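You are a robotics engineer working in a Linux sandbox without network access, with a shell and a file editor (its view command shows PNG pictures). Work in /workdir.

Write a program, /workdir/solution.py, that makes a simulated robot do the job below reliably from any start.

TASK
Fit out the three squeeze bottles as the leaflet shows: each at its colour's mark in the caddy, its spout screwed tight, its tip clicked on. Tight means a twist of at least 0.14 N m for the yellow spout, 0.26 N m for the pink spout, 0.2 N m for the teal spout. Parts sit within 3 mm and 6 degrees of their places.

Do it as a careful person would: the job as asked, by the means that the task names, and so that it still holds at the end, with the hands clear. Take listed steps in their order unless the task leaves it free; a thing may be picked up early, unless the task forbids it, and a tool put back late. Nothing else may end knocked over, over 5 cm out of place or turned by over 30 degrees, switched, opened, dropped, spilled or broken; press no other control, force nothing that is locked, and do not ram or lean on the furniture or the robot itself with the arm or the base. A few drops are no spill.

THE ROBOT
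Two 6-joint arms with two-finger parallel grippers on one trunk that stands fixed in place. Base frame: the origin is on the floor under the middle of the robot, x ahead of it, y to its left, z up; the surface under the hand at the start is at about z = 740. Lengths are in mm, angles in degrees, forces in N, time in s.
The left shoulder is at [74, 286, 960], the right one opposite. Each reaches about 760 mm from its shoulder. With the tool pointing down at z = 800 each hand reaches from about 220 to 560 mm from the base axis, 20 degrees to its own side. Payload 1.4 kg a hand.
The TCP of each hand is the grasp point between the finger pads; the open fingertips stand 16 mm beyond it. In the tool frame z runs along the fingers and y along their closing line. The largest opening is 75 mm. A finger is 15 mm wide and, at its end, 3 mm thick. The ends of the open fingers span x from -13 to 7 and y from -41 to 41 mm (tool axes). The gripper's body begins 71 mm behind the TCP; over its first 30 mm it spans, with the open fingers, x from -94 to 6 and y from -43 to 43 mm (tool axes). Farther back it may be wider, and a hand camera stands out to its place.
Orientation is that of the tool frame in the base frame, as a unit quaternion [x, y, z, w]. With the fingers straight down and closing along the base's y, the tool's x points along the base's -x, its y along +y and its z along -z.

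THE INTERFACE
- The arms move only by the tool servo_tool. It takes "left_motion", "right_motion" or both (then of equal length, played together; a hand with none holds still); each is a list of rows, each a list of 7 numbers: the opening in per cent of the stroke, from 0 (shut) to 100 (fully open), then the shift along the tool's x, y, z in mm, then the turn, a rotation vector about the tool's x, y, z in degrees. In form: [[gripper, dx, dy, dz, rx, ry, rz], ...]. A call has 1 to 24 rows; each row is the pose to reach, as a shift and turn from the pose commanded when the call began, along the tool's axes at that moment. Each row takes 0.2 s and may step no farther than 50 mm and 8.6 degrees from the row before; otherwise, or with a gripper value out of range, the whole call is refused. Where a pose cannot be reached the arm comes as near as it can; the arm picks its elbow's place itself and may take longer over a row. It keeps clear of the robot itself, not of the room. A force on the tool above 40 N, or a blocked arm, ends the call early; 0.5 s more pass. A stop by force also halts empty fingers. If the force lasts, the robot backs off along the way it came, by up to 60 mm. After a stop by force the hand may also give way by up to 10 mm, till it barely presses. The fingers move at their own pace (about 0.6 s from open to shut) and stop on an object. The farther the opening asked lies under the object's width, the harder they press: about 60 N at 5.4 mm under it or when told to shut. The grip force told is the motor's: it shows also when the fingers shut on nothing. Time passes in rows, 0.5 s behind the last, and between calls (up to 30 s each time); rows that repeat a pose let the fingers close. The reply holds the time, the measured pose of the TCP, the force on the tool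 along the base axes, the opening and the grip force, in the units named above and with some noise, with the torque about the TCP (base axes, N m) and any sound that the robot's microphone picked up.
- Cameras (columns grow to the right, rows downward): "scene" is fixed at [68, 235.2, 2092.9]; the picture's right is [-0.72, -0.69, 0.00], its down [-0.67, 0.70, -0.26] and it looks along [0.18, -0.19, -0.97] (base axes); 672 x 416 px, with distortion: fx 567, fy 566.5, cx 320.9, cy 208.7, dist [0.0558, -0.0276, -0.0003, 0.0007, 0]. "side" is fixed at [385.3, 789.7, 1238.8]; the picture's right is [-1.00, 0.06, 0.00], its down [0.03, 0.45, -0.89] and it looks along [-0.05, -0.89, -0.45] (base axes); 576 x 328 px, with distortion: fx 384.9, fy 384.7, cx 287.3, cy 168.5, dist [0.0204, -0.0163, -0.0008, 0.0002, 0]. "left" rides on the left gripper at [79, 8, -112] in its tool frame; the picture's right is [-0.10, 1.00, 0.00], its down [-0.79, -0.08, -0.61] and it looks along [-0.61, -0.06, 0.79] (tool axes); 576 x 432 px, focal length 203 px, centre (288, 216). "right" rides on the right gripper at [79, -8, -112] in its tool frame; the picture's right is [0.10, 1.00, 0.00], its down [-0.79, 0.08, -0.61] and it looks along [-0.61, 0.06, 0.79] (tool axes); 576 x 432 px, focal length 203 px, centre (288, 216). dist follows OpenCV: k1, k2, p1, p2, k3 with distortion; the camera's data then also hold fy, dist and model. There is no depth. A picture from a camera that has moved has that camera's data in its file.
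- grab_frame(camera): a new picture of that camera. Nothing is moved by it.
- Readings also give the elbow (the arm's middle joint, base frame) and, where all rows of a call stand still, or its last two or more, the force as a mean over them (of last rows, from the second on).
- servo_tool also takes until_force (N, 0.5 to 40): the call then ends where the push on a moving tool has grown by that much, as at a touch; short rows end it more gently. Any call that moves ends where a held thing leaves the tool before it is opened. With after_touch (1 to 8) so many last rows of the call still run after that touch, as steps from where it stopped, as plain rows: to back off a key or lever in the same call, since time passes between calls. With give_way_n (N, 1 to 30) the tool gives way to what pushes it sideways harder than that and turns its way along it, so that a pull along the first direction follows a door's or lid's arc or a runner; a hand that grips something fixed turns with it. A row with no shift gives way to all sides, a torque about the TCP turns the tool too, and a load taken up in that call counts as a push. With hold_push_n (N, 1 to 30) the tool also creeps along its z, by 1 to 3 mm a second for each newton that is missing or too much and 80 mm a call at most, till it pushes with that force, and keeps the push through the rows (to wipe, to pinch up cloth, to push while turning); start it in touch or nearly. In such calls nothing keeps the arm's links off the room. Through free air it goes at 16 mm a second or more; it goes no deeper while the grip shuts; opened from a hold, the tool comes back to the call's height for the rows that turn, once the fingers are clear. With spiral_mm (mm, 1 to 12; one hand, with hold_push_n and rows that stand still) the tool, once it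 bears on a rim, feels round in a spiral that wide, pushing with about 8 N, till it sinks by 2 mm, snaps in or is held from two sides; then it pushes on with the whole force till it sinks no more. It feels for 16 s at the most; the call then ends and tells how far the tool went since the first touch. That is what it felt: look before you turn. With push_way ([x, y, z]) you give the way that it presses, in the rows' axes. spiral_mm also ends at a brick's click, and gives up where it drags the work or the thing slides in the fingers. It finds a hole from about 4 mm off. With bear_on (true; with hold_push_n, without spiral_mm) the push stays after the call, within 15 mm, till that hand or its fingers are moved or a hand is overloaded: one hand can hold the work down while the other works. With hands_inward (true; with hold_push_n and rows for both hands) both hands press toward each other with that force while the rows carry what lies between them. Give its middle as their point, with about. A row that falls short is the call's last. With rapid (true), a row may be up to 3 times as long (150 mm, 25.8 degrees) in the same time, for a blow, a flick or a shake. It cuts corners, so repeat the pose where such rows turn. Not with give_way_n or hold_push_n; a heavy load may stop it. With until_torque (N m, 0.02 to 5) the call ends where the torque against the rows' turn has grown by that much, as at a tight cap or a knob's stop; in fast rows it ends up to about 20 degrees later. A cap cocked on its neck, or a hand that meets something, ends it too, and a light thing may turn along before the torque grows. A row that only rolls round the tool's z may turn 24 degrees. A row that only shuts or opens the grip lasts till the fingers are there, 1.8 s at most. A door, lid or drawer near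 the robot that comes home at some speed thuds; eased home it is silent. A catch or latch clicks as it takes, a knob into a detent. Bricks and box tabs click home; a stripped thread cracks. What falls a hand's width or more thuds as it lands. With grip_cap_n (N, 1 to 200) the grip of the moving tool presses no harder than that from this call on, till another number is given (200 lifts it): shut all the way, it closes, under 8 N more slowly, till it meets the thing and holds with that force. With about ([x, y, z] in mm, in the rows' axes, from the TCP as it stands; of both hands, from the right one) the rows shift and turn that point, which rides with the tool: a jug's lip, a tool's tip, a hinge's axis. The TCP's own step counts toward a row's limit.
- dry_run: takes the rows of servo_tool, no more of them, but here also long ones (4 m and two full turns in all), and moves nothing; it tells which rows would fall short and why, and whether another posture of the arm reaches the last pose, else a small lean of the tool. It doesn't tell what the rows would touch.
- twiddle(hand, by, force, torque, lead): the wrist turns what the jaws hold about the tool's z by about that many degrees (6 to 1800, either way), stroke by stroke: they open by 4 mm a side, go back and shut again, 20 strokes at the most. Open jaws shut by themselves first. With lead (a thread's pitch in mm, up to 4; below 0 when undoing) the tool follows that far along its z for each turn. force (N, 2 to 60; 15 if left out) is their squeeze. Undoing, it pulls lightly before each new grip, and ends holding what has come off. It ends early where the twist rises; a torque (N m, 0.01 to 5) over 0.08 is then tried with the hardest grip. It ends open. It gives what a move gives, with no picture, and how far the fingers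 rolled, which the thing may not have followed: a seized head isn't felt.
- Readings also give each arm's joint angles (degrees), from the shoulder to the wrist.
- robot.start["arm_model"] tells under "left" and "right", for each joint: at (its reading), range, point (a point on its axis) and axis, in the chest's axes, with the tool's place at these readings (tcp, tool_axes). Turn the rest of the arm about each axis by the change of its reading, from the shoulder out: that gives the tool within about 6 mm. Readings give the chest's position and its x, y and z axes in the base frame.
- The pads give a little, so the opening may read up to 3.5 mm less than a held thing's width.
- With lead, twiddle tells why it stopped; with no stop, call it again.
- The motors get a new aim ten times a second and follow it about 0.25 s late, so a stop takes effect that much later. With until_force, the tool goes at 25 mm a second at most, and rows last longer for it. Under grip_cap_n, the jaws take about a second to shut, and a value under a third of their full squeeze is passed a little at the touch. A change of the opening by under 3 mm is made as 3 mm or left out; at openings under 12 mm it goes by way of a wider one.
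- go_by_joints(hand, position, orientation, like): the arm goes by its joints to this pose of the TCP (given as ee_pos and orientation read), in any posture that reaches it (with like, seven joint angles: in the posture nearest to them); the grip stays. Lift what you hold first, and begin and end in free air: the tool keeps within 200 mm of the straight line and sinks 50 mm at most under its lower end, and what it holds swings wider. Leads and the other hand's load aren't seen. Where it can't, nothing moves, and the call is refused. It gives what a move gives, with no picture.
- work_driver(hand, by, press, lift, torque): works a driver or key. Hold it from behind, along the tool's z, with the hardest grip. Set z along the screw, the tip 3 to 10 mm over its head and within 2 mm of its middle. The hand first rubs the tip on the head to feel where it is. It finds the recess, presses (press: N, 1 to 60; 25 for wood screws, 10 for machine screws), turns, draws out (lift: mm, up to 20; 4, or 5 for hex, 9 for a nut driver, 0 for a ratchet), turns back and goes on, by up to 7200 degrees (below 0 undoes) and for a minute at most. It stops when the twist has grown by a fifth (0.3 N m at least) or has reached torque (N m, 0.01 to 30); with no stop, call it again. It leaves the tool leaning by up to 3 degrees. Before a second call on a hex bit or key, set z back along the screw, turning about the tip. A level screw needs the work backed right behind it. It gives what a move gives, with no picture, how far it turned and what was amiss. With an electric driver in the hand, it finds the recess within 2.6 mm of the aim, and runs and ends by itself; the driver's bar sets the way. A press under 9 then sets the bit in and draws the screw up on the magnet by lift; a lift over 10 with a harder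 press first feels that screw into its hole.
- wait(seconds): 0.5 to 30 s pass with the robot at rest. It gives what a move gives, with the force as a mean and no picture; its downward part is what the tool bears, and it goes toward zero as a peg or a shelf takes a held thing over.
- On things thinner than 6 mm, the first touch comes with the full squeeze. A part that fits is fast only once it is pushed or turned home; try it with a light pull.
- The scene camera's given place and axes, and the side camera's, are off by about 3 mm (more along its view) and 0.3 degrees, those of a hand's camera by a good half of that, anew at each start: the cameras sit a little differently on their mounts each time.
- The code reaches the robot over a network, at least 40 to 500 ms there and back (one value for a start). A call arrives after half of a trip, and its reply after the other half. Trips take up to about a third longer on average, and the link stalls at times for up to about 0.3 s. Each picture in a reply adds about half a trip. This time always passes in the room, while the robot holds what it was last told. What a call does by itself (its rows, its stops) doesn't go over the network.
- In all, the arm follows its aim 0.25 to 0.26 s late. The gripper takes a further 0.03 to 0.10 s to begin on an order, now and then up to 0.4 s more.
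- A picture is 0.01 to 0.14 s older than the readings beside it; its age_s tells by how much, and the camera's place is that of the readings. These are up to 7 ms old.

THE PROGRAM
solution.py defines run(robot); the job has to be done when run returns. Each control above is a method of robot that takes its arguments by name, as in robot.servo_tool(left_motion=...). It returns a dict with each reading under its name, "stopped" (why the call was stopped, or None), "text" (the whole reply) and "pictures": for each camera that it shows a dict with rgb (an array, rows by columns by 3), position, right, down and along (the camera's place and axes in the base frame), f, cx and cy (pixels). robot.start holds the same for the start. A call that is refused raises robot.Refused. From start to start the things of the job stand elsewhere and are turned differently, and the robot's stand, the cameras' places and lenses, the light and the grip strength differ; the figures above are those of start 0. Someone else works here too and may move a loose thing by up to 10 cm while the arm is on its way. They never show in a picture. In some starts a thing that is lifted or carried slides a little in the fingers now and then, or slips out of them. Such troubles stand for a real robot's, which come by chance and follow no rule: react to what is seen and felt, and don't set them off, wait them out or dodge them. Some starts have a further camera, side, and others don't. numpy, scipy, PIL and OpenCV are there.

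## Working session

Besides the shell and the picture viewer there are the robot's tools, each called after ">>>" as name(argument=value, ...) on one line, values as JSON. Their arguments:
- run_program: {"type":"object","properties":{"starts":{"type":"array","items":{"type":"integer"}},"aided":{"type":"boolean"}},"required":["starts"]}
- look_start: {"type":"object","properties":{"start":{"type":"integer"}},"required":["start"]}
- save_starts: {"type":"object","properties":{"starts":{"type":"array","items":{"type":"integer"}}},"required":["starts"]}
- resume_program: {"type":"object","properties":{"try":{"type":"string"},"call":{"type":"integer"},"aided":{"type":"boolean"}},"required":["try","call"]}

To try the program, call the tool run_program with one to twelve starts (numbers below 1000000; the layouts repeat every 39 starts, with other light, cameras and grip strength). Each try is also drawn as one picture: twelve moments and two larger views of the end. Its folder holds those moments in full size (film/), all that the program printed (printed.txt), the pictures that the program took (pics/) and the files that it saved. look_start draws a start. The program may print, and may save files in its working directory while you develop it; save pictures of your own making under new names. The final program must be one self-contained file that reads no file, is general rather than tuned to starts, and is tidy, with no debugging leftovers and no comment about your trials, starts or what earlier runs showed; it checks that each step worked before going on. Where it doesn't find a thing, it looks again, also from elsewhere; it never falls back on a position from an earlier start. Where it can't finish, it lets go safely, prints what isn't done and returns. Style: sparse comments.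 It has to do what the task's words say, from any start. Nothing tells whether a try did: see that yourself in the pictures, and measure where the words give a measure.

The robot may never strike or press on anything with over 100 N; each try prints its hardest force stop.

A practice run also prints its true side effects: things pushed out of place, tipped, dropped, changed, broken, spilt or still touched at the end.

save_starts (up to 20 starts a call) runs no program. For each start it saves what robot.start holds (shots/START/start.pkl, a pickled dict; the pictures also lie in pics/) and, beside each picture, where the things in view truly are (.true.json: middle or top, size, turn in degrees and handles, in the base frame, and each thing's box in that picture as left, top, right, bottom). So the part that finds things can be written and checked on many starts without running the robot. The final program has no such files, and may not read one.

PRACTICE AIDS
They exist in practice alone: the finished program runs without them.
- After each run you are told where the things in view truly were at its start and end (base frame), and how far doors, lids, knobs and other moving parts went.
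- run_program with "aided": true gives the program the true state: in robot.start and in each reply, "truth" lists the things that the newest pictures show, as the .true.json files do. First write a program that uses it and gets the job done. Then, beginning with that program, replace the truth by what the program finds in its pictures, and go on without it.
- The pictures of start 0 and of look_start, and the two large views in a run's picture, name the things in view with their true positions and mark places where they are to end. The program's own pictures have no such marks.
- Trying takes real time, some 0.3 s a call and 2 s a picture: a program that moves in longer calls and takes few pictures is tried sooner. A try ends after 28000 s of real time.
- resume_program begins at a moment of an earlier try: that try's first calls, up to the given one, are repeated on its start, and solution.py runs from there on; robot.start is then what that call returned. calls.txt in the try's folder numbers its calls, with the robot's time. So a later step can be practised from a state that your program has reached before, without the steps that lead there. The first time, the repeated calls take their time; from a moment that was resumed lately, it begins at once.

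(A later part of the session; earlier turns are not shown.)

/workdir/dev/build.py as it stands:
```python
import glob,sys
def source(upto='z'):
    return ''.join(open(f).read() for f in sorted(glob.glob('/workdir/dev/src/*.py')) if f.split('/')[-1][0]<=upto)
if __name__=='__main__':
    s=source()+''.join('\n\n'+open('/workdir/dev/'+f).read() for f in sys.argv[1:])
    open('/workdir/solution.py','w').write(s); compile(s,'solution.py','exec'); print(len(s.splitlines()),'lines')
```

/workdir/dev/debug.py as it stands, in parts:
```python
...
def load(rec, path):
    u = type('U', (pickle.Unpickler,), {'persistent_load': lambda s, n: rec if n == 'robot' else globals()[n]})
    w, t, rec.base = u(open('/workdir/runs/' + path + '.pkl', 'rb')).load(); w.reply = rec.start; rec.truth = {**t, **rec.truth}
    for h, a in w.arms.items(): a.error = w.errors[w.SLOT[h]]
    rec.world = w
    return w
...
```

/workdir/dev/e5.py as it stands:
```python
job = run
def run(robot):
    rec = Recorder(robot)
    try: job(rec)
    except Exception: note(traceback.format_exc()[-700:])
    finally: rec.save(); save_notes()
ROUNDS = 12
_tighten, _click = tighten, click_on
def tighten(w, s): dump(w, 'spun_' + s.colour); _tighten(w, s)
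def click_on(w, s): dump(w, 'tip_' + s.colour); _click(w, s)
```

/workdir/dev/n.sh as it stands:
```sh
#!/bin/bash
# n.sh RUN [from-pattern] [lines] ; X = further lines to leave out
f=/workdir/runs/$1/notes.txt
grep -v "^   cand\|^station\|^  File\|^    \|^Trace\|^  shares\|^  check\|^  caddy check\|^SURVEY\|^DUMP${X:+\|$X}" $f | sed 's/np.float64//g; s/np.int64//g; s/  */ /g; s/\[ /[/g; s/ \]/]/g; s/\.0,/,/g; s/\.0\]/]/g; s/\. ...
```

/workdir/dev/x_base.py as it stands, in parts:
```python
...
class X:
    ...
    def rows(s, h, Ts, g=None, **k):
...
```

```bash
cd /workdir/runs; for s in 1002 1010 1011 1012; do echo == $s; grep -n -B1 go_by_joints 034_start$s/calls.txt | tr '\n' ';' ; echo; done; ls 034_start1012/pics | head -8; ls 034_start1012/pics | wc -l; ls 034_start1012/film; tail -3 034_start1012/calls.txt; cat 034_start1012/printed.txt; grep -v "servo_tool$\|grab_frame$" 034_start1012/calls.txt | head
```

```text
== 1002
192-192 359.0 s servo_tool;193:193 359.9 s go_by_joints;
== 1010
151-151 282.7 s servo_tool;152:152 283.5 s go_by_joints;--;443-443 707.8 s servo_tool;444:444 708.6 s go_by_joints;--;966-966 1612.6 s servo_tool;967:967 1613.5 s go_by_joints;--;981-981 1635.8 s servo_tool;982:982 1636.6 s go_by_joints;--;1080-1080 1804.4 s servo_tool;1081:1081 1805.2 s go_by_joints;--;1770-1770 3033.1 s servo_tool;1771:1771 3033.9 s go_by_joints;
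== 1011
191-191 345.3 s servo_tool;192:192 346.1 s go_by_joints;--;567-567 1023.0 s servo_tool;568:568 1023.8 s go_by_joints;--;1042-1042 1803.9 s servo_tool;1043:1043 1804.8 s go_by_joints;
== 1012
694-694 1381.3 s servo_tool;695:695 1382.1 s go_by_joints;
000_left.json
000_left.png
000_right.json
000_right.png
000_scene.json
000_scene.png
000_side.json
000_side.png
424
00_0s.png
01_60s.png
02_103s.png
03_167s.png
04_274s.png
05_385s.png
06_590s.png
07_774s.png
08_956s.png
09_1182s.png
10_1384s.png
11_1664s.png
854 1659.2 s servo_tool
855 1659.4 s grab_frame
856 1664.2 s servo_tool
Trouble: the pink spout is not where it was
All three bottles are fitted out.
695 1382.1 s go_by_joints
```

View /workdir/runs/034_start1011/film.png

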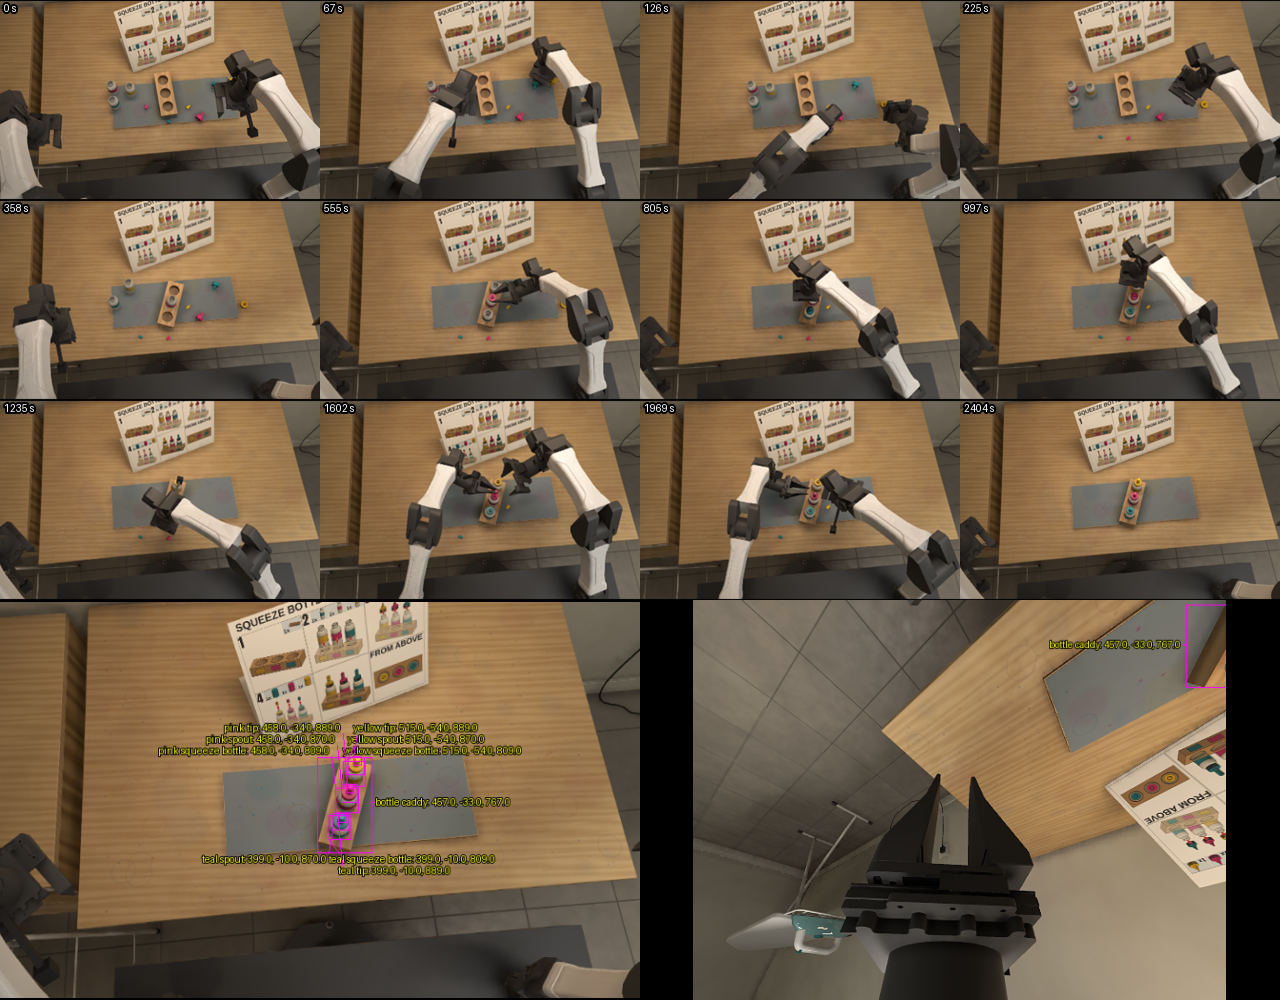

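View /workdir/runs/034_start1012/film.png

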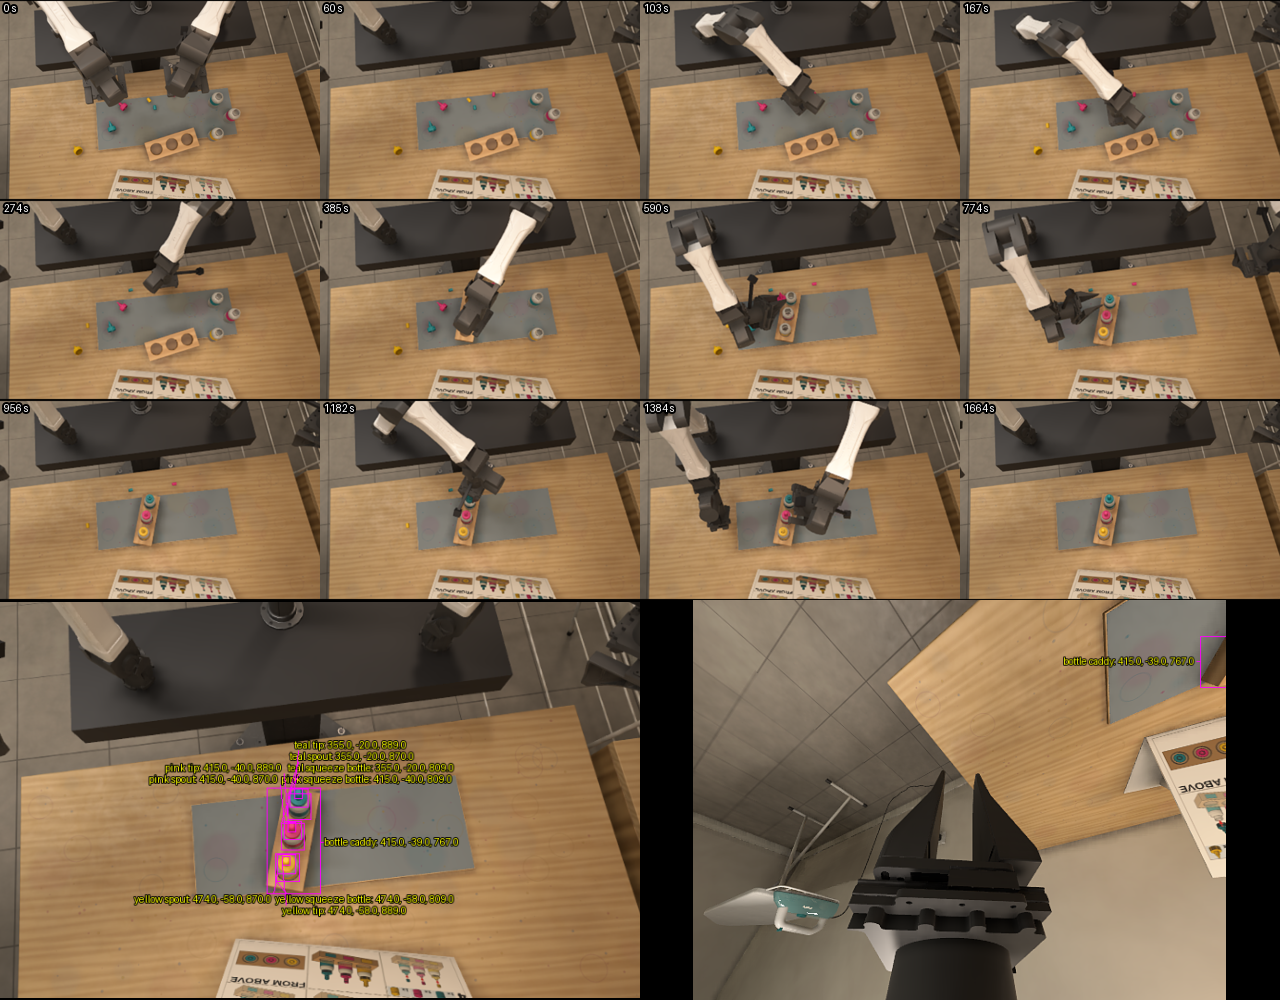

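```bash
cd /workdir/runs/034_start1012; sed -n 672,712p calls.txt | tr '\n' ';'; echo; ls pics | grep png | tail -50 | tr '\n' ' '; cat pics/$(ls pics | grep json | tail -1)
```

```text
672 1348.2 s servo_tool;673 1348.3 s grab_frame;674 1350.0 s servo_tool;675 1352.4 s servo_tool;676 1352.6 s grab_frame;677 1352.8 s grab_frame;678 1354.7 s servo_tool;679 1357.0 s servo_tool;680 1357.2 s grab_frame;681 1363.3 s servo_tool;682 1366.1 s servo_tool;683 1366.3 s grab_frame;684 1367.9 s servo_tool;685 1368.0 s grab_frame;686 1370.1 s servo_tool;687 1370.2 s grab_frame;688 1371.6 s servo_tool;689 1373.5 s servo_tool;690 1375.0 s servo_tool;691 1376.5 s servo_tool;692 1377.9 s servo_tool;693 1379.4 s servo_tool;694 1381.3 s servo_tool;695 1382.1 s go_by_joints;696 1384.2 s servo_tool;697 1384.3 s grab_frame;698 1389.9 s servo_tool;699 1391.4 s servo_tool;700 1397.0 s servo_tool;701 1399.4 s servo_tool;702 1400.3 s grab_frame;703 1406.1 s servo_tool;704 1407.3 s servo_tool;705 1407.5 s grab_frame;706 1413.2 s servo_tool;707 1415.6 s servo_tool;708 1415.8 s grab_frame;709 1417.6 s servo_tool;710 1419.1 s servo_tool;711 1420.3 s servo_tool;712 1421.6 s servo_tool;
735_right.png 736_left.png 739_right.png 742_right.png 744_right.png 746_right.png 757_right.png 762_right.png 765_left.png 768_left.png 775_right.png 776_left.png 779_left.png 786_right.png 787_left.png 790_right.png 796_right.png 798_right.png 803_right.png 806_right.png 808_left.png 811_left.png 816_right.png 817_left.png 820_left.png 826_right.png 827_left.png 830_left.png 836_right.png 837_left.png 841_right.png 846_right.png 848_right.png 850_right.png 864_right.png 866_right.png 880_right.png 882_right.png 896_left.png 897_right.png 899_right.png 901_right.png 903_right.png 905_right.png 907_right.png 910_left.png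 912_left.png 914_left.png 916_left.png 918_left.png {"position": [270.9, 135.2, 1043.4], "right": [0.1465, 0.9891, 0.0188], "down": [0.5699, -0.1, 0.8156], "along": [0.8086, -0.1088, -0.5783], "f": 203.4, "cx": 288.0, "cy": 216.0, "age_s": 0.026}
```

View /workdir/runs/034_start1012/film/10_1384s.png

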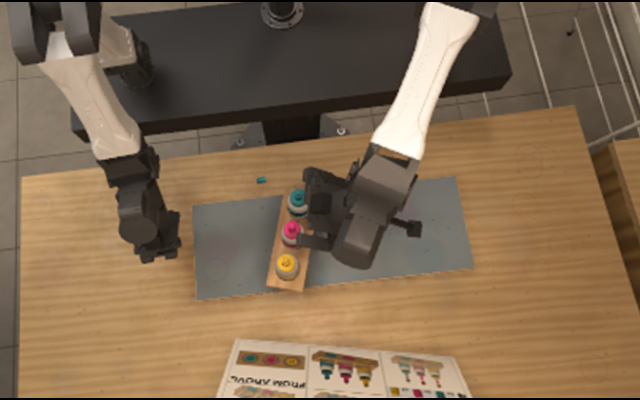

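```bash
cd /workdir/dev && python build.py debug.py e5.py
```

```text
2930 lines
```

>>> run_program(starts=[1010,1011,1012], aided=true)

```text
start 1010: the program ran to its end; ended at 1889 s after 1043 calls; force stops 0; side effects: none; picture: runs/035_start1010/film.png
truly, at the start (base frame, mm): bottle caddy middle [450.0, 10.0, 767.0], turned -90.0 degrees; yellow squeeze bottle middle [460.0, 175.0, 801.0], turned -90.0 degrees; pink squeeze bottle middle [441.0, 270.0, 801.0], turned -108.0 degrees; teal squeeze bottle middle [367.0, 266.0, 801.0], turned 23.0 degrees; yellow spout middle [540.0, -258.0, 756.0], turned 65.0 degrees; yellow tip middle [355.0, -60.0, 758.0], turned -90.0 degrees; pink spout middle [407.0, -128.0, 765.0], turned -9.0 degrees; pink tip middle [388.0, 49.0, 755.0], turned 115.0 degrees; teal spout middle [510.0, -149.0, 765.0], turned -108.0 degrees; teal tip middle [332.0, 27.0, 755.0], turned 71.0 degrees; bottle board middle [415.0, 10.0, 744.0], turned -90.0 degrees
truly, at the end (base frame, mm): bottle caddy middle [404.0, 42.0, 767.0], turned -167.0 degrees; yellow squeeze bottle middle [464.0, 57.0, 809.0], turned 30.0 degrees; pink squeeze bottle middle [404.0, 43.0, 809.0], turned 166.0 degrees; teal squeeze bottle middle [344.0, 28.0, 809.0], turned -141.0 degrees; yellow spout middle [464.0, 57.0, 870.0], turned 146.0 degrees; yellow tip middle [464.0, 57.0, 889.0], turned -141.0 degrees; pink spout middle [404.0, 43.0, 870.0], turned 132.0 degrees; pink tip middle [404.0, 43.0, 889.0], turned 83.0 degrees; teal spout middle [344.0, 28.0, 870.0], turned -164.0 degrees; teal tip middle [344.0, 28.0, 889.0], turned 102.0 degrees
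[ WARN:0@119.370] global loadsave.cpp:1063 imwrite_ Unsupported depth image for selected encoder is fallbacked to CV_8U.
Trouble: the left arm was stopped
Trouble: the left arm was stopped
All three bottles are fitted out.

start 1011: the program ran to its end; ended at 1592 s after 868 calls; force stops 0; side effects: none; picture: runs/035_start1011/film.png
truly, at the start (base frame, mm): bottle caddy middle [498.0, -4.0, 767.0], turned -176.0 degrees; yellow squeeze bottle middle [523.0, 148.0, 801.0], turned 34.0 degrees; pink squeeze bottle middle [540.0, 227.0, 801.0], turned -88.0 degrees; teal squeeze bottle middle [471.0, 222.0, 801.0], turned 60.0 degrees; yellow spout middle [539.0, -311.0, 765.0], turned -44.0 degrees; yellow tip middle [432.0, -101.0, 755.0], turned 45.0 degrees; pink spout middle [387.0, -151.0, 765.0], turned 44.0 degrees; pink tip middle [449.0, 87.0, 755.0], turned 64.0 degrees; teal spout middle [512.0, -230.0, 765.0], turned 63.0 degrees; teal tip middle [375.0, -6.0, 755.0], turned -16.0 degrees; bottle board middle [465.0, -40.0, 744.0], turned -90.0 degrees
truly, at the end (base frame, mm): bottle caddy middle [449.0, -29.0, 767.0], turned 161.0 degrees; yellow squeeze bottle middle [507.0, -49.0, 809.0], turned -29.0 degrees; pink squeeze bottle middle [450.0, -29.0, 809.0], turned -165.0 degrees; teal squeeze bottle middle [391.0, -9.0, 809.0], turned 33.0 degrees; yellow spout middle [507.0, -49.0, 870.0], turned 31.0 degrees; yellow tip middle [507.0, -49.0, 889.0], turned -66.0 degrees; pink spout middle [450.0, -29.0, 870.0], turned 74.0 degrees; pink tip middle [450.0, -29.0, 889.0], turned 47.0 degrees; teal spout middle [391.0, -9.0, 870.0], turned 110.0 degrees; teal tip middle [391.0, -9.0, 889.0], turned -53.0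 degrees
Trouble: the yellow spout is not where it was
[ WARN:0@160.624] global loadsave.cpp:1063 imwrite_ Unsupported depth image for selected encoder is fallbacked to CV_8U.
All three bottles are fitted out.

start 1012: the program ran to its end; ended at 1694 s after 883 calls; force stops 0; side effects: none; picture: runs/035_start1012/film.png
truly, at the start (base frame, mm): bottle caddy middle [523.0, 44.0, 766.0], turned 99.0 degrees; yellow squeeze bottle middle [513.0, 214.0, 801.0], turned -159.0 degrees; pink squeeze bottle middle [448.0, 291.0, 801.0], turned 119.0 degrees; teal squeeze bottle middle [378.0, 242.0, 801.0], turned -91.0 degrees; yellow spout middle [488.0, -328.0, 752.0], turned -140.0 degrees; yellow tip middle [331.0, -20.0, 755.0], turned -38.0 degrees; pink spout middle [339.0, -134.0, 765.0], turned -137.0 degrees; pink tip middle [322.0, 86.0, 755.0], turned 119.0 degrees; teal spout middle [419.0, -184.0, 765.0], turned -168.0 degrees; teal tip middle [366.0, 0.0, 755.0], turned 1.0 degrees; bottle board middle [414.0, 36.0, 744.0], turned -91.0 degrees; bottle leaflet middle [727.0, 9.0, 873.0], turned -102.0 degrees
truly, at the end (base frame, mm): bottle caddy middle [405.0, -38.0, 767.0], turned 155.0 degrees; yellow squeeze bottle middle [460.0, -64.0, 809.0], turned 137.0 degrees; pink squeeze bottle middle [404.0, -38.0, 809.0], turned 42.0 degrees; teal squeeze bottle middle [348.0, -12.0, 809.0], turned -136.0 degrees; yellow spout middle [460.0, -64.0, 870.0], turned 85.0 degrees; yellow tip middle [460.0, -64.0, 889.0], turned -178.0 degrees; pink spout middle [404.0, -38.0, 870.0], turned 54.0 degrees; pink tip middle [404.0, -38.0, 889.0], turned -89.0 degrees; teal spout middle [348.0, -12.0, 870.0], turned 124.0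 degrees; teal tip middle [348.0, -12.0, 889.0], turned -42.0 degrees
[ WARN:0@61.666] global loadsave.cpp:1063 imwrite_ Unsupported depth image for selected encoder is fallbacked to CV_8U.
All three bottles are fitted out.
```

```bash
cd /workdir; cat > dev/probe.py <<'EOF'
def run(robot):
    s = robot.start
    print({k: v for k, v in s.items() if k not in ('pictures', 'text', 'truth', 'arm_model') and 'chest' not in k})
    for t in s.get('truth', []):
        print(t['name'], t['centre'], t['tilt'])
EOF
cp dev/probe.py solution.py; cd dev; python t50.py 035 220
```

```text
art1010 the left arm was stopped call 201 pass_through < STOPPED stopped in row 7 (left hand): the held thing left the tool; the commanded pose is now the measured one [] 
art1010 the left arm was stopped call 893 line < STOPPED stopped in row 6 (left hand): the held thing left the tool; the commanded pose is now the measured one [] 
art1011 the yellow spout is not where it was call 47 set_down < loose yellow spout 0.17 0.70 0.72 [ 0.1 2. -0. ] 0.03 ERR [-16   3   1] tilt 0/0
```

>>> resume_program(try="034_start1012", call=694, aided=true)

```text
start 1012: the program ran to its end; ended at 1381 s after 0 calls; force stops 1, the hardest at 40 N; side effects: sq yellow tip is still touched; picture: runs/036_start1012/film.png
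truly, at the start (base frame, mm): bottle caddy middle [523.0, 44.0, 766.0], turned 99.0 degrees; yellow squeeze bottle middle [513.0, 214.0, 801.0], turned -159.0 degrees; pink squeeze bottle middle [448.0, 291.0, 801.0], turned 119.0 degrees; teal squeeze bottle middle [378.0, 242.0, 801.0], turned -91.0 degrees; yellow spout middle [488.0, -328.0, 752.0], turned -140.0 degrees; yellow tip middle [331.0, -20.0, 755.0], turned -38.0 degrees; pink spout middle [339.0, -134.0, 765.0], turned -137.0 degrees; pink tip middle [322.0, 86.0, 755.0], turned 119.0 degrees; teal spout middle [419.0, -184.0, 765.0], turned -168.0 degrees; teal tip middle [366.0, 0.0, 755.0], turned 1.0 degrees; bottle board middle [414.0, 36.0, 744.0], turned -91.0 degrees; bottle leaflet middle [727.0, 9.0, 873.0], turned -102.0 degrees
truly, at the end (base frame, mm): bottle caddy middle [415.0, -39.0, 767.0], turned 162.0 degrees; yellow squeeze bottle middle [473.0, -58.0, 809.0], turned 145.0 degrees; pink squeeze bottle middle [414.0, -40.0, 809.0], turned 26.0 degrees; teal squeeze bottle middle [355.0, -20.0, 809.0], turned -117.0 degrees; yellow spout middle [473.0, -58.0, 870.0], turned 72.0 degrees; yellow tip middle [405.0, -279.0, 748.0], turned 96.0 degrees; pink spout middle [414.0, -40.0, 870.0], turned -169.0 degrees; pink tip middle [415.0, -39.0, 890.0], turned -104.0 degrees; teal spout middle [355.0, -20.0, 870.0], turned 76.0 degrees; teal tip middle [275.0, -90.0, 746.0], turned -179.0 degrees; bottle board middle [414.0, 36.0, 744.0], turned -91.0 degrees; bottle leaflet middle [727.0, 9.0, 873.0], turned -102.0 degrees
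{'stopped': 'stopped in row 2 (right hand): the force on the tool passed its limit at 40 N (the readings are from after the stop); the commanded pose is now the measured one', 'time_s': 1381.3, 'left_ee_pos': [421.8, 28.6, 911.6], 'left_orientation': [0.736, 0.603, -0.263, 0.161], 'left_wrist_force': [0.1, -0.3, -0.3], 'left_mean force': [-2.1, 0.7, -0.41], 'left_ft_torque': [0.01, -0.03, -0.03], 'left_gripper_width': 74.5, 'left_gripper_force': 0.1, 'left_joint angles': [29.0, 38.0, 0.0, 70.9, 64.0, 54.7, -70.1], 'left_elbow': [219.8, 211.9, 1167.9], 'right_ee_pos': [393.5, -278.6, 760.2], 'right_orientation': [-0.003, 0.952, 0.011, 0.307], 'right_wrist_force': [-1.4, 0.3, 3.0], 'right_mean force': [-7.51, -0.31, 14.43], 'right_ft_torque': [0.01, -0.03, 0.01], 'right_gripper_width': 12.0, 'right_gripper_force': 29.6, 'right_joint angles': [3.7, 21.3, 0.0, 145.8, -22.9, 90.8, 3.1], 'right_elbow': [176.0, -293.0, 1206.2], "right joints allow a turn about the tool's z of": [120.0, -120.0], 'stops so far': '1, the hardest at 40 N', 'stopped in row 2 (right hand)': 'the force on the tool passed its limit at 40 N (the readings are from after the stop); the commanded pose is now the measured one'}
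bottle caddy [415.0, -39.0, 767.0] 0
yellow squeeze bottle [473.0, -58.0, 809.0] 0
pink squeeze bottle [414.0, -40.0, 809.0] 0
teal squeeze bottle [355.0, -20.0, 809.0] 0
yellow spout [473.0, -58.0, 870.0] 0
yellow tip [405.0, -279.0, 748.0] 91
pink spout [414.0, -40.0, 870.0] 0
pink tip [415.0, -39.0, 890.0] 0
teal spout [355.0, -20.0, 870.0] 0
teal tip [275.0, -90.0, 746.0] 88
bottle board [414.0, 36.0, 744.0] 0
bottle leaflet [727.0, 9.0, 873.0] 0
```

```bash
cd /workdir; cp dev/final_034.py solution.py; cmp solution.py runs/034_start1010/solution.py && echo restored
cat > dev/around.py <<'EOF'
import sys, os, cv2, numpy as np
def pics(run):
    calls = [l.split() for l in open(f'/workdir/runs/{run}/calls.txt')]
    names = sorted((f for f in os.listdir(f'/workdir/runs/{run}/pics') if f.endswith('.png') and not f.startswith('000')), key=lambda f: int(f.split('_')[0]))
    grabs = [int(c[0]) for c in calls if c[3] == 'grab_frame']
    assert len(grabs) == len(names), (len(grabs), len(names))
    return list(zip(grabs, names))
run = sys.argv[1]; P = pics(run); rows = []
for c in map(int, sys.argv[2:]):
    before = [p for p in P if p[0] <= c][-2:]; after = [p for p in P if p[0] > c][:2]
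    row = []
    for n, f in before + after:
        im = cv2.resize(cv2.imread(f'/workdir/runs/{run}/pics/{f}'), (400, 300))
        cv2.putText(im, f'{c}: call {n} {f}', (4, 16), 0, 0.5, (0, 255, 255), 1); row.append(im)
    rows.append(np.hstack(row))
cv2.imwrite('/workdir/v1.png', np.vstack(rows))
EOF
python dev/around.py 034_start1011 191 567 1042
```

```text
restored
```

View /workdir/v1.png

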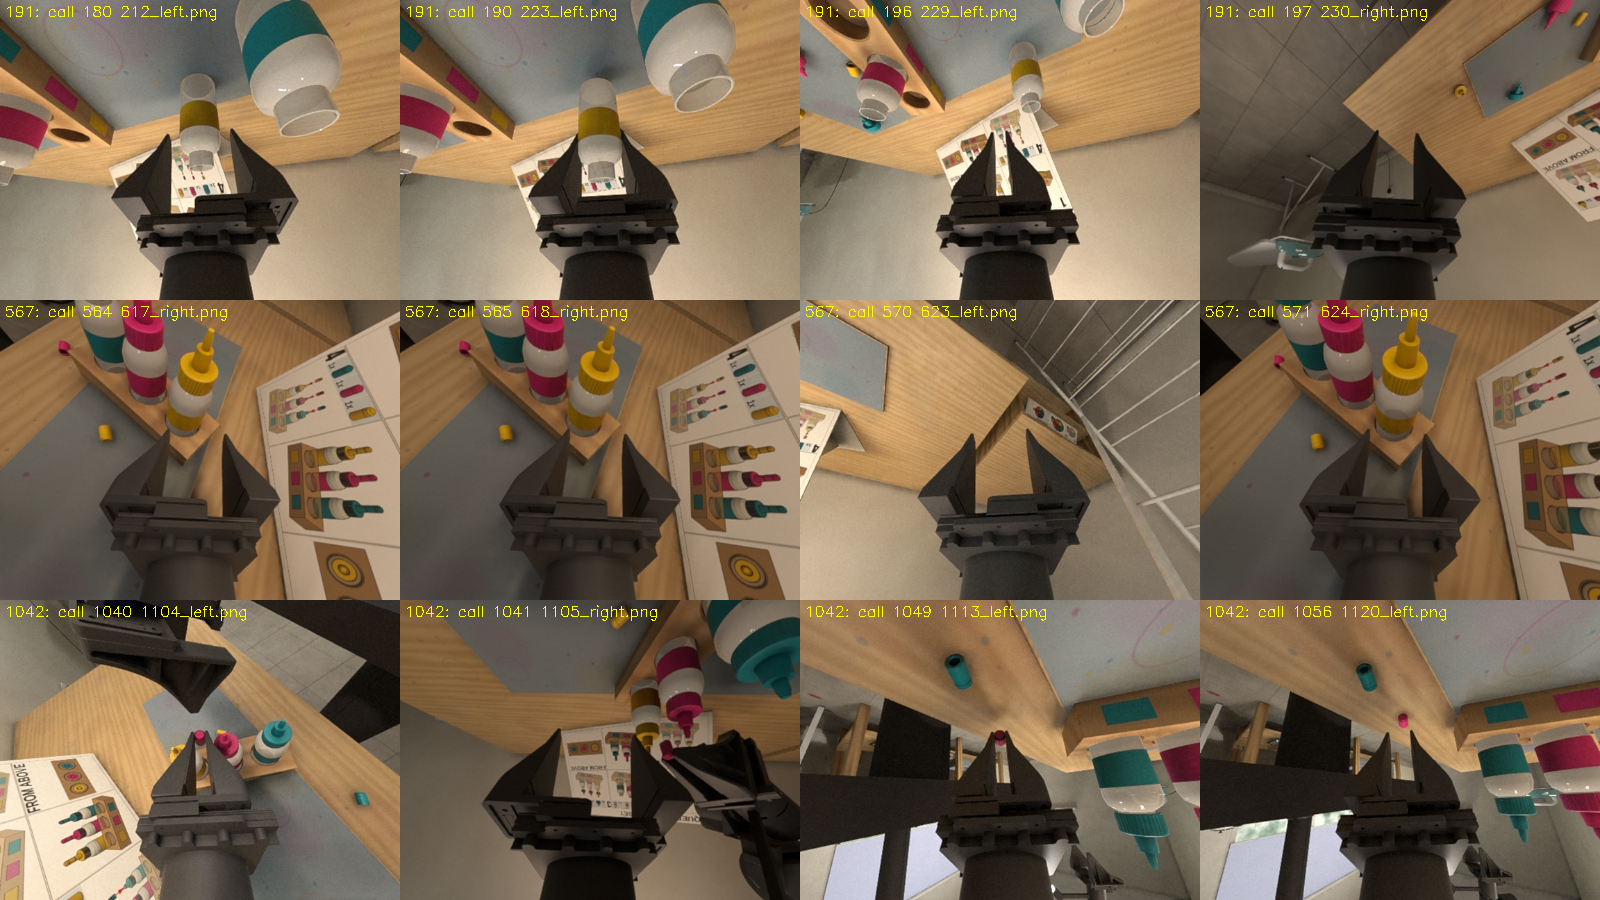

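```bash
cd /workdir; sed -n 1005,1060p runs/034_start1011/calls.txt | awk '{printf "%s %s %s; ", $1,$2,substr($4,1,1)}'; cat > dev/seq.py <<'EOF'
import sys, os, cv2, json, numpy as np
run, a, b = sys.argv[1], int(sys.argv[2]), int(sys.argv[3])
calls = [l.split() for l in open(f'/workdir/runs/{run}/calls.txt')]
names = sorted((f for f in os.listdir(f'/workdir/runs/{run}/pics') if f.endswith('.png') and not f.startswith('000')), key=lambda f: int(f.split('_')[0]))
P = [p for p in zip([int(c[0]) for c in calls if c[3] == 'grab_frame'], names) if a <= p[0] <= b][-16:]
ims = []
for n, f in P:
    im = cv2.resize(cv2.imread(f'/workdir/runs/{run}/pics/{f}'), (400, 300))
    j = json.load(open(f'/workdir/runs/{run}/pics/{f[:-4]}.json')); print(n, f, j['position'], j['along'])
    cv2.putText(im, f'call {n} {f}', (4, 16), 0, 0.5, (0, 255, 255), 1); ims.append(im)
while len(ims) % 4: ims.append(ims[0] * 0)
cv2.imwrite('/workdir/v1.png', np.vstack([np.hstack(ims[i:i + 4]) for i in range(0, len(ims), 4)]))
EOF
echo; python dev/seq.py 034_start1011 1008 1041
```

```text
1005 1747.7 s; 1006 1749.2 s; 1007 1750.6 s; 1008 1750.7 g; 1009 1750.9 g; 1010 1756.5 s; 1011 1758.5 s; 1012 1758.6 g; 1013 1761.1 s; 1014 1762.5 s; 1015 1764.0 s; 1016 1765.4 s; 1017 1766.8 s; 1018 1768.2 s; 1019 1768.3 g; 1020 1768.5 g; 1021 1774.1 s; 1022 1776.1 s; 1023 1776.2 g; 1024 1777.8 s; 1025 1779.0 s; 1026 1780.4 s; 1027 1781.6 s; 1028 1783.0 s; 1029 1783.1 g; 1030 1783.3 g; 1031 1788.8 s; 1032 1790.9 s; 1033 1791.0 g; 1034 1793.1 s; 1035 1794.5 s; 1036 1795.9 s; 1037 1797.4 s; 1038 1798.8 s; 1039 1801.4 s; 1040 1801.5 g; 1041 1801.7 g; 1042 1803.9 s; 1043 1804.8 g; 1044 1805.8 s; 1045 1810.3 s; 1046 1815.9 s; 1047 1821.3 s; 1048 1822.1 s; 1049 1822.2 g; 1050 1824.5 s; 1051 1825.9 s; 1052 1827.2 s; 1053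 1828.4 s; 1054 1829.6 s; 1055 1831.8 s; 1056 1831.9 g; 1057 1832.1 g; 1058 1832.3 g; 1059 1837.8 s; 1060 1838.8 s; 
1008 1071_left.png [487.2, 25.5, 1052.3] [-0.1179, -0.378, -0.9182]
1009 1072_right.png [516.9, -201.6, 969.8] [-0.352, 0.9353, -0.0342]
1012 1075_right.png [324.2, -104.6, 952.5] [0.9664, -0.0389, -0.254]
1019 1082_left.png [481.4, 31.3, 1051.8] [-0.1001, -0.3561, -0.9291]
1020 1083_right.png [323.5, -104.7, 952.5] [0.9665, -0.0383, -0.2539]
1023 1087_right.png [516.8, -201.2, 968.1] [-0.354, 0.9346, -0.0347]
1029 1093_left.png [487.9, 32.5, 1049.7] [-0.1403, -0.3706, -0.9181]
1030 1094_right.png [517.4, -201.7, 968.1] [-0.3531, 0.935, -0.034]
1033 1097_right.png [323.8, -105.6, 953.2] [0.9654, -0.0384, -0.2579]
1040 1104_left.png [489.2, 28.4, 1034.5] [0.014, -0.4229, -0.9061]
1041 1105_right.png [323.1, -105.7, 952.9] [0.9655, -0.0381, -0.2577]
```

View /workdir/v1.png

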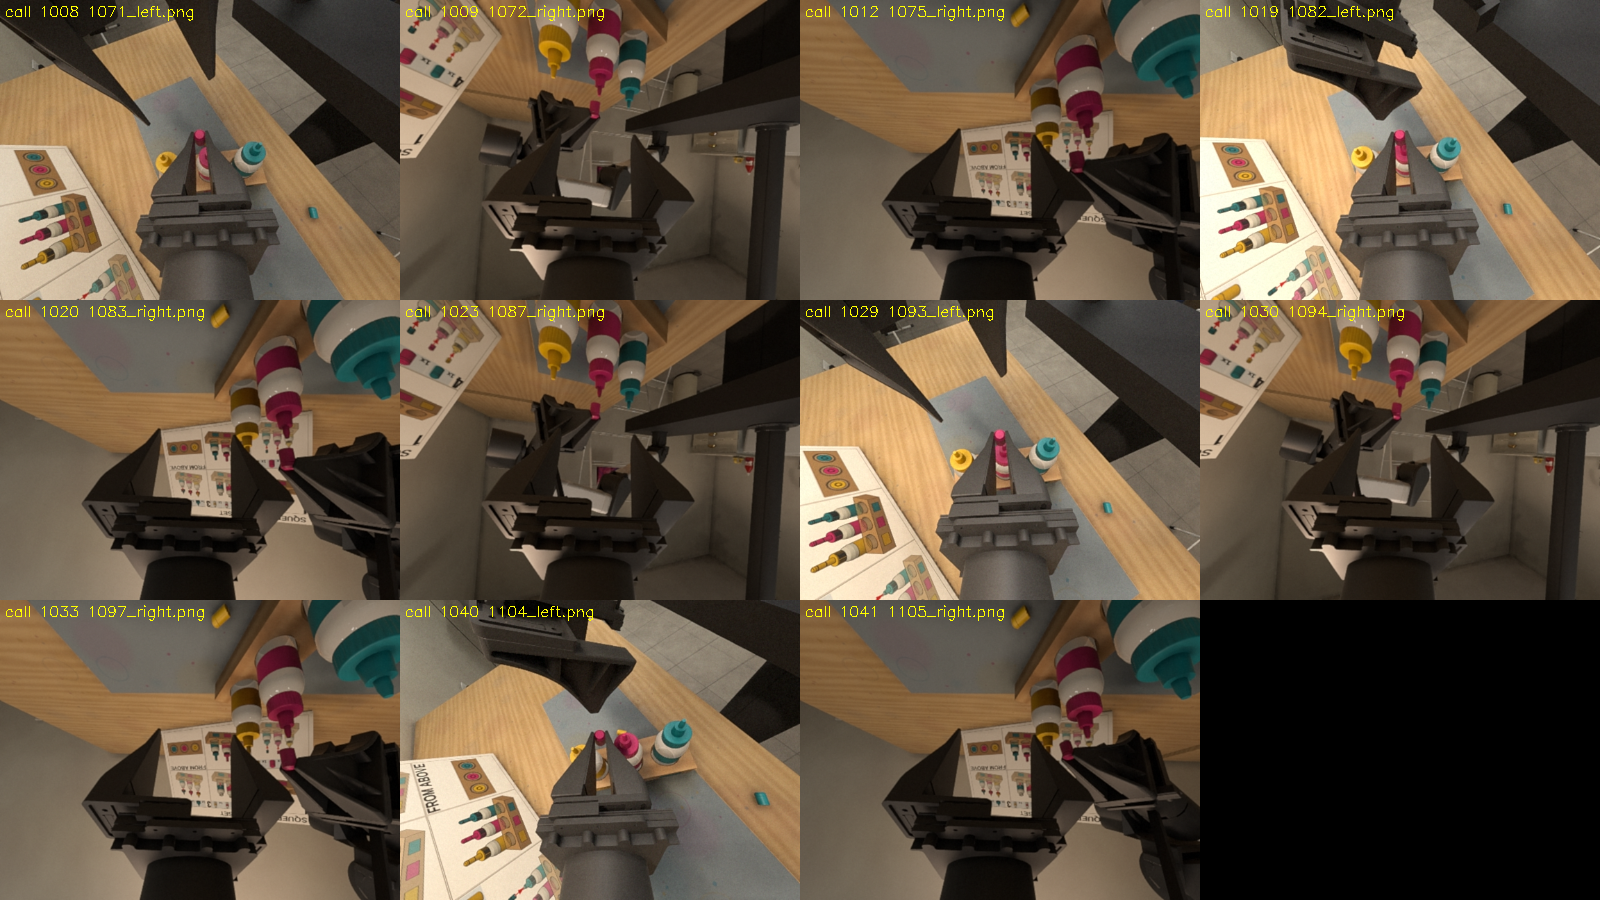

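```bash
cd /workdir/dev; W=200 ./n.sh 033_start119 "MOVE tbottle" 75
```

```text
MOVE tbottle via left -102 [0 0 4] [292 312 765] l-12 > [299 426 765] l-12 cost 5.52 call 221 true [302, 309, 761] y91 t90
loose tbottle 0.71 0.96 0.96 [0.4 -0 0.1] 0.63
loose tbottle 0.70 0.94 0.95 [0.4 -0.5 0.1] 0.23
gripped tbottle 41.80 21.8
held tbottle 1.03 [-1 0.2 -0.6] [-0 0 0.1]
held tbottle 1.02 [-0 0.1 0] [-0 0.1 0]
down tbottle 742.42 91.94
loose tbottle 0.59 0.96 0.97 [3.8 7.7 0.1] 0.82
MOVE tbottle last left -40 [0 0 4] [298 437 764] l50 > [399 4 826] l-39 cost 3.13 call 244 true [310, 425, 762] y64 t90
loose tbottle 0.67 0.95 0.94 [-0.2 0.4 -0.1] 0.33
loose tbottle 0.40 0.50 0.33 [-0.2 -0.5 0.1] 1.06
loose tbottle 0.26 0.50 0.00 [0.9 2 -0.2] 1.83
gripped tbottle 42.70 22.4
held tbottle 0.01 [0.8 0 0.5] [-0 -0.1 -0]
held tbottle 0.03 [-2.2 0.1 -1.8] [0 4.7 0]
 off 5.99 4.29 0.33
held tbottle 0.05 [0.1 0.2 -0] [0 0.2 0]
 off 2.34 0.32 0.82
held tbottle 0.04 [0.3 0.1 -0.2] [0 1 0]
 off 2.24 0.74 0.29
 dipped 10.75 [8.7 5.3]
put tbottle slant 0 left 10.75 [8.7 5.3] true [401, 3, 821] y-42 t9 true [552, -115, 765] y19 t90
held tbottle 0.04 [1 0.3 0.7] [0 -0.2 0]
 off 14.55 3.81 0.29
held tbottle 0.04 [0 0.3 -0] [0 0 0]
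 off 2.07 0.23 0.27
 dipped 22.83 [14.8 8.6]
put tbottle slant 0 left 22.83 [14.8 8.6] true [399, 4, 833] y-46 t18 true [552, -115, 765] y19 t90
held tbottle 0.02 [1.5 0.3 1] [0 -0.5 0]
 off 19.31 6.36 0.31
held tbottle 0.03 [0.1 0.3 0] [0 0 0]
 off 0.25 0.45 0.19
 dipped 25.11 [5.8 5.9]
put tbottle slant 0 left 25.11 [5.8 5.9] true [393, 0, 836] y-47 t23 true [552, -115, 765] y19 t90
held tbottle 0.03 [0.4 0.3 0.2] [0 -0.1 0]
 off 12.33 3.58 1.22
held tbottle 0.04 [0.1 0.4 0] [0 0 0]
 off 3.12 0.44 0.86
held tbottle 0.03 [-0 0.3 -0] [0 0 0]
 off 2.67 0.99 0.45
 dipped 26.86 [6.2 4.5]
put tbottle slant 0 left 26.86 [6.2 4.5] true [389, -2, 837] y-46 t23 true [552, -115, 765] y19 t90
held tbottle 0.03 [0.1 0.3 0] [0 0 0]
 off 7.76 3.33 0.39
held tbottle 0.03 [0 0.3 -0] [0 0 0]
 off 1.61 0.50 0.91
held tbottle 0.03 [0 0.3 -0] [0 0.1 0]
 off 0.83 0.61 0.10
 dipped 24.59 [6.7 6]
put tbottle slant 0 left 24.59 [6.7 6] true [392, 1, 836] y-47 t23 true [552, -115, 765] y19 t90
held tbottle 0.03 [-0 0.3 -0] [0 -0 0]
 off 13.39 4.05 0.09
held tbottle 0.04 [0.1 0.3 0] [0 0.1 0]
 off 1.35 0.24 0.12
 dipped 25.99 [6.7 6.9]
put tbottle slant 0 left 25.99 [6.7 6.9] true [393, -2, 836] y-47 t23 true [552, -115, 765] y19 t90
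held tbottle 0.03 [0 0.4 -0] [0 0 0]
 off 8.68 4.23 0.75
held tbottle 0.03 [0 0.2 -0] [0 0.1 0]
 off 2.92 0.67 0.34
 dipped 26.68 [6.1 4.9]
put tbottle slant 0 left 26.68 [6.1 4.9] true [393, -2, 837] y-47 t25 true [552, -115, 765] y19 t90
held tbottle 0.03 [0.2 0.3 0.1] [0 0.1 0]
 off 11.74 3.25 0.89
held tbottle 0.03 [0 0.2 -0] [0 0.1 0]
 off 4.32 0.46 0.72
held tbottle 0.03 [-0 0.2 -0] [0 0.1 0]
 off 2.89 0.16 0.63
 dipped 25.79 [7.6 5.6]
put tbottle slant 0 left 25.79 [7.6 5.6] true [390, -1, 836] y-46 t24 true [552, -115, 765] y19 t90
TROUBLE the tbottle does not go on call 392 carry_out
held tbottle 0.03 [0 -0.1 0] [0 0.1 0]
down tbottle 742.24 1.74
loose tbottle 0.12 0.50 0.00 [-4.9 0 0] 0.01
TROUBLE the tbottle is not where it was call 404 set_down
MOVE tbottle last left 60 [0 0 4] [365 455 765] l-32 > [397 7 825] l60 cost 4.86 call 428 true [366, 435, 762] y9 t90
```

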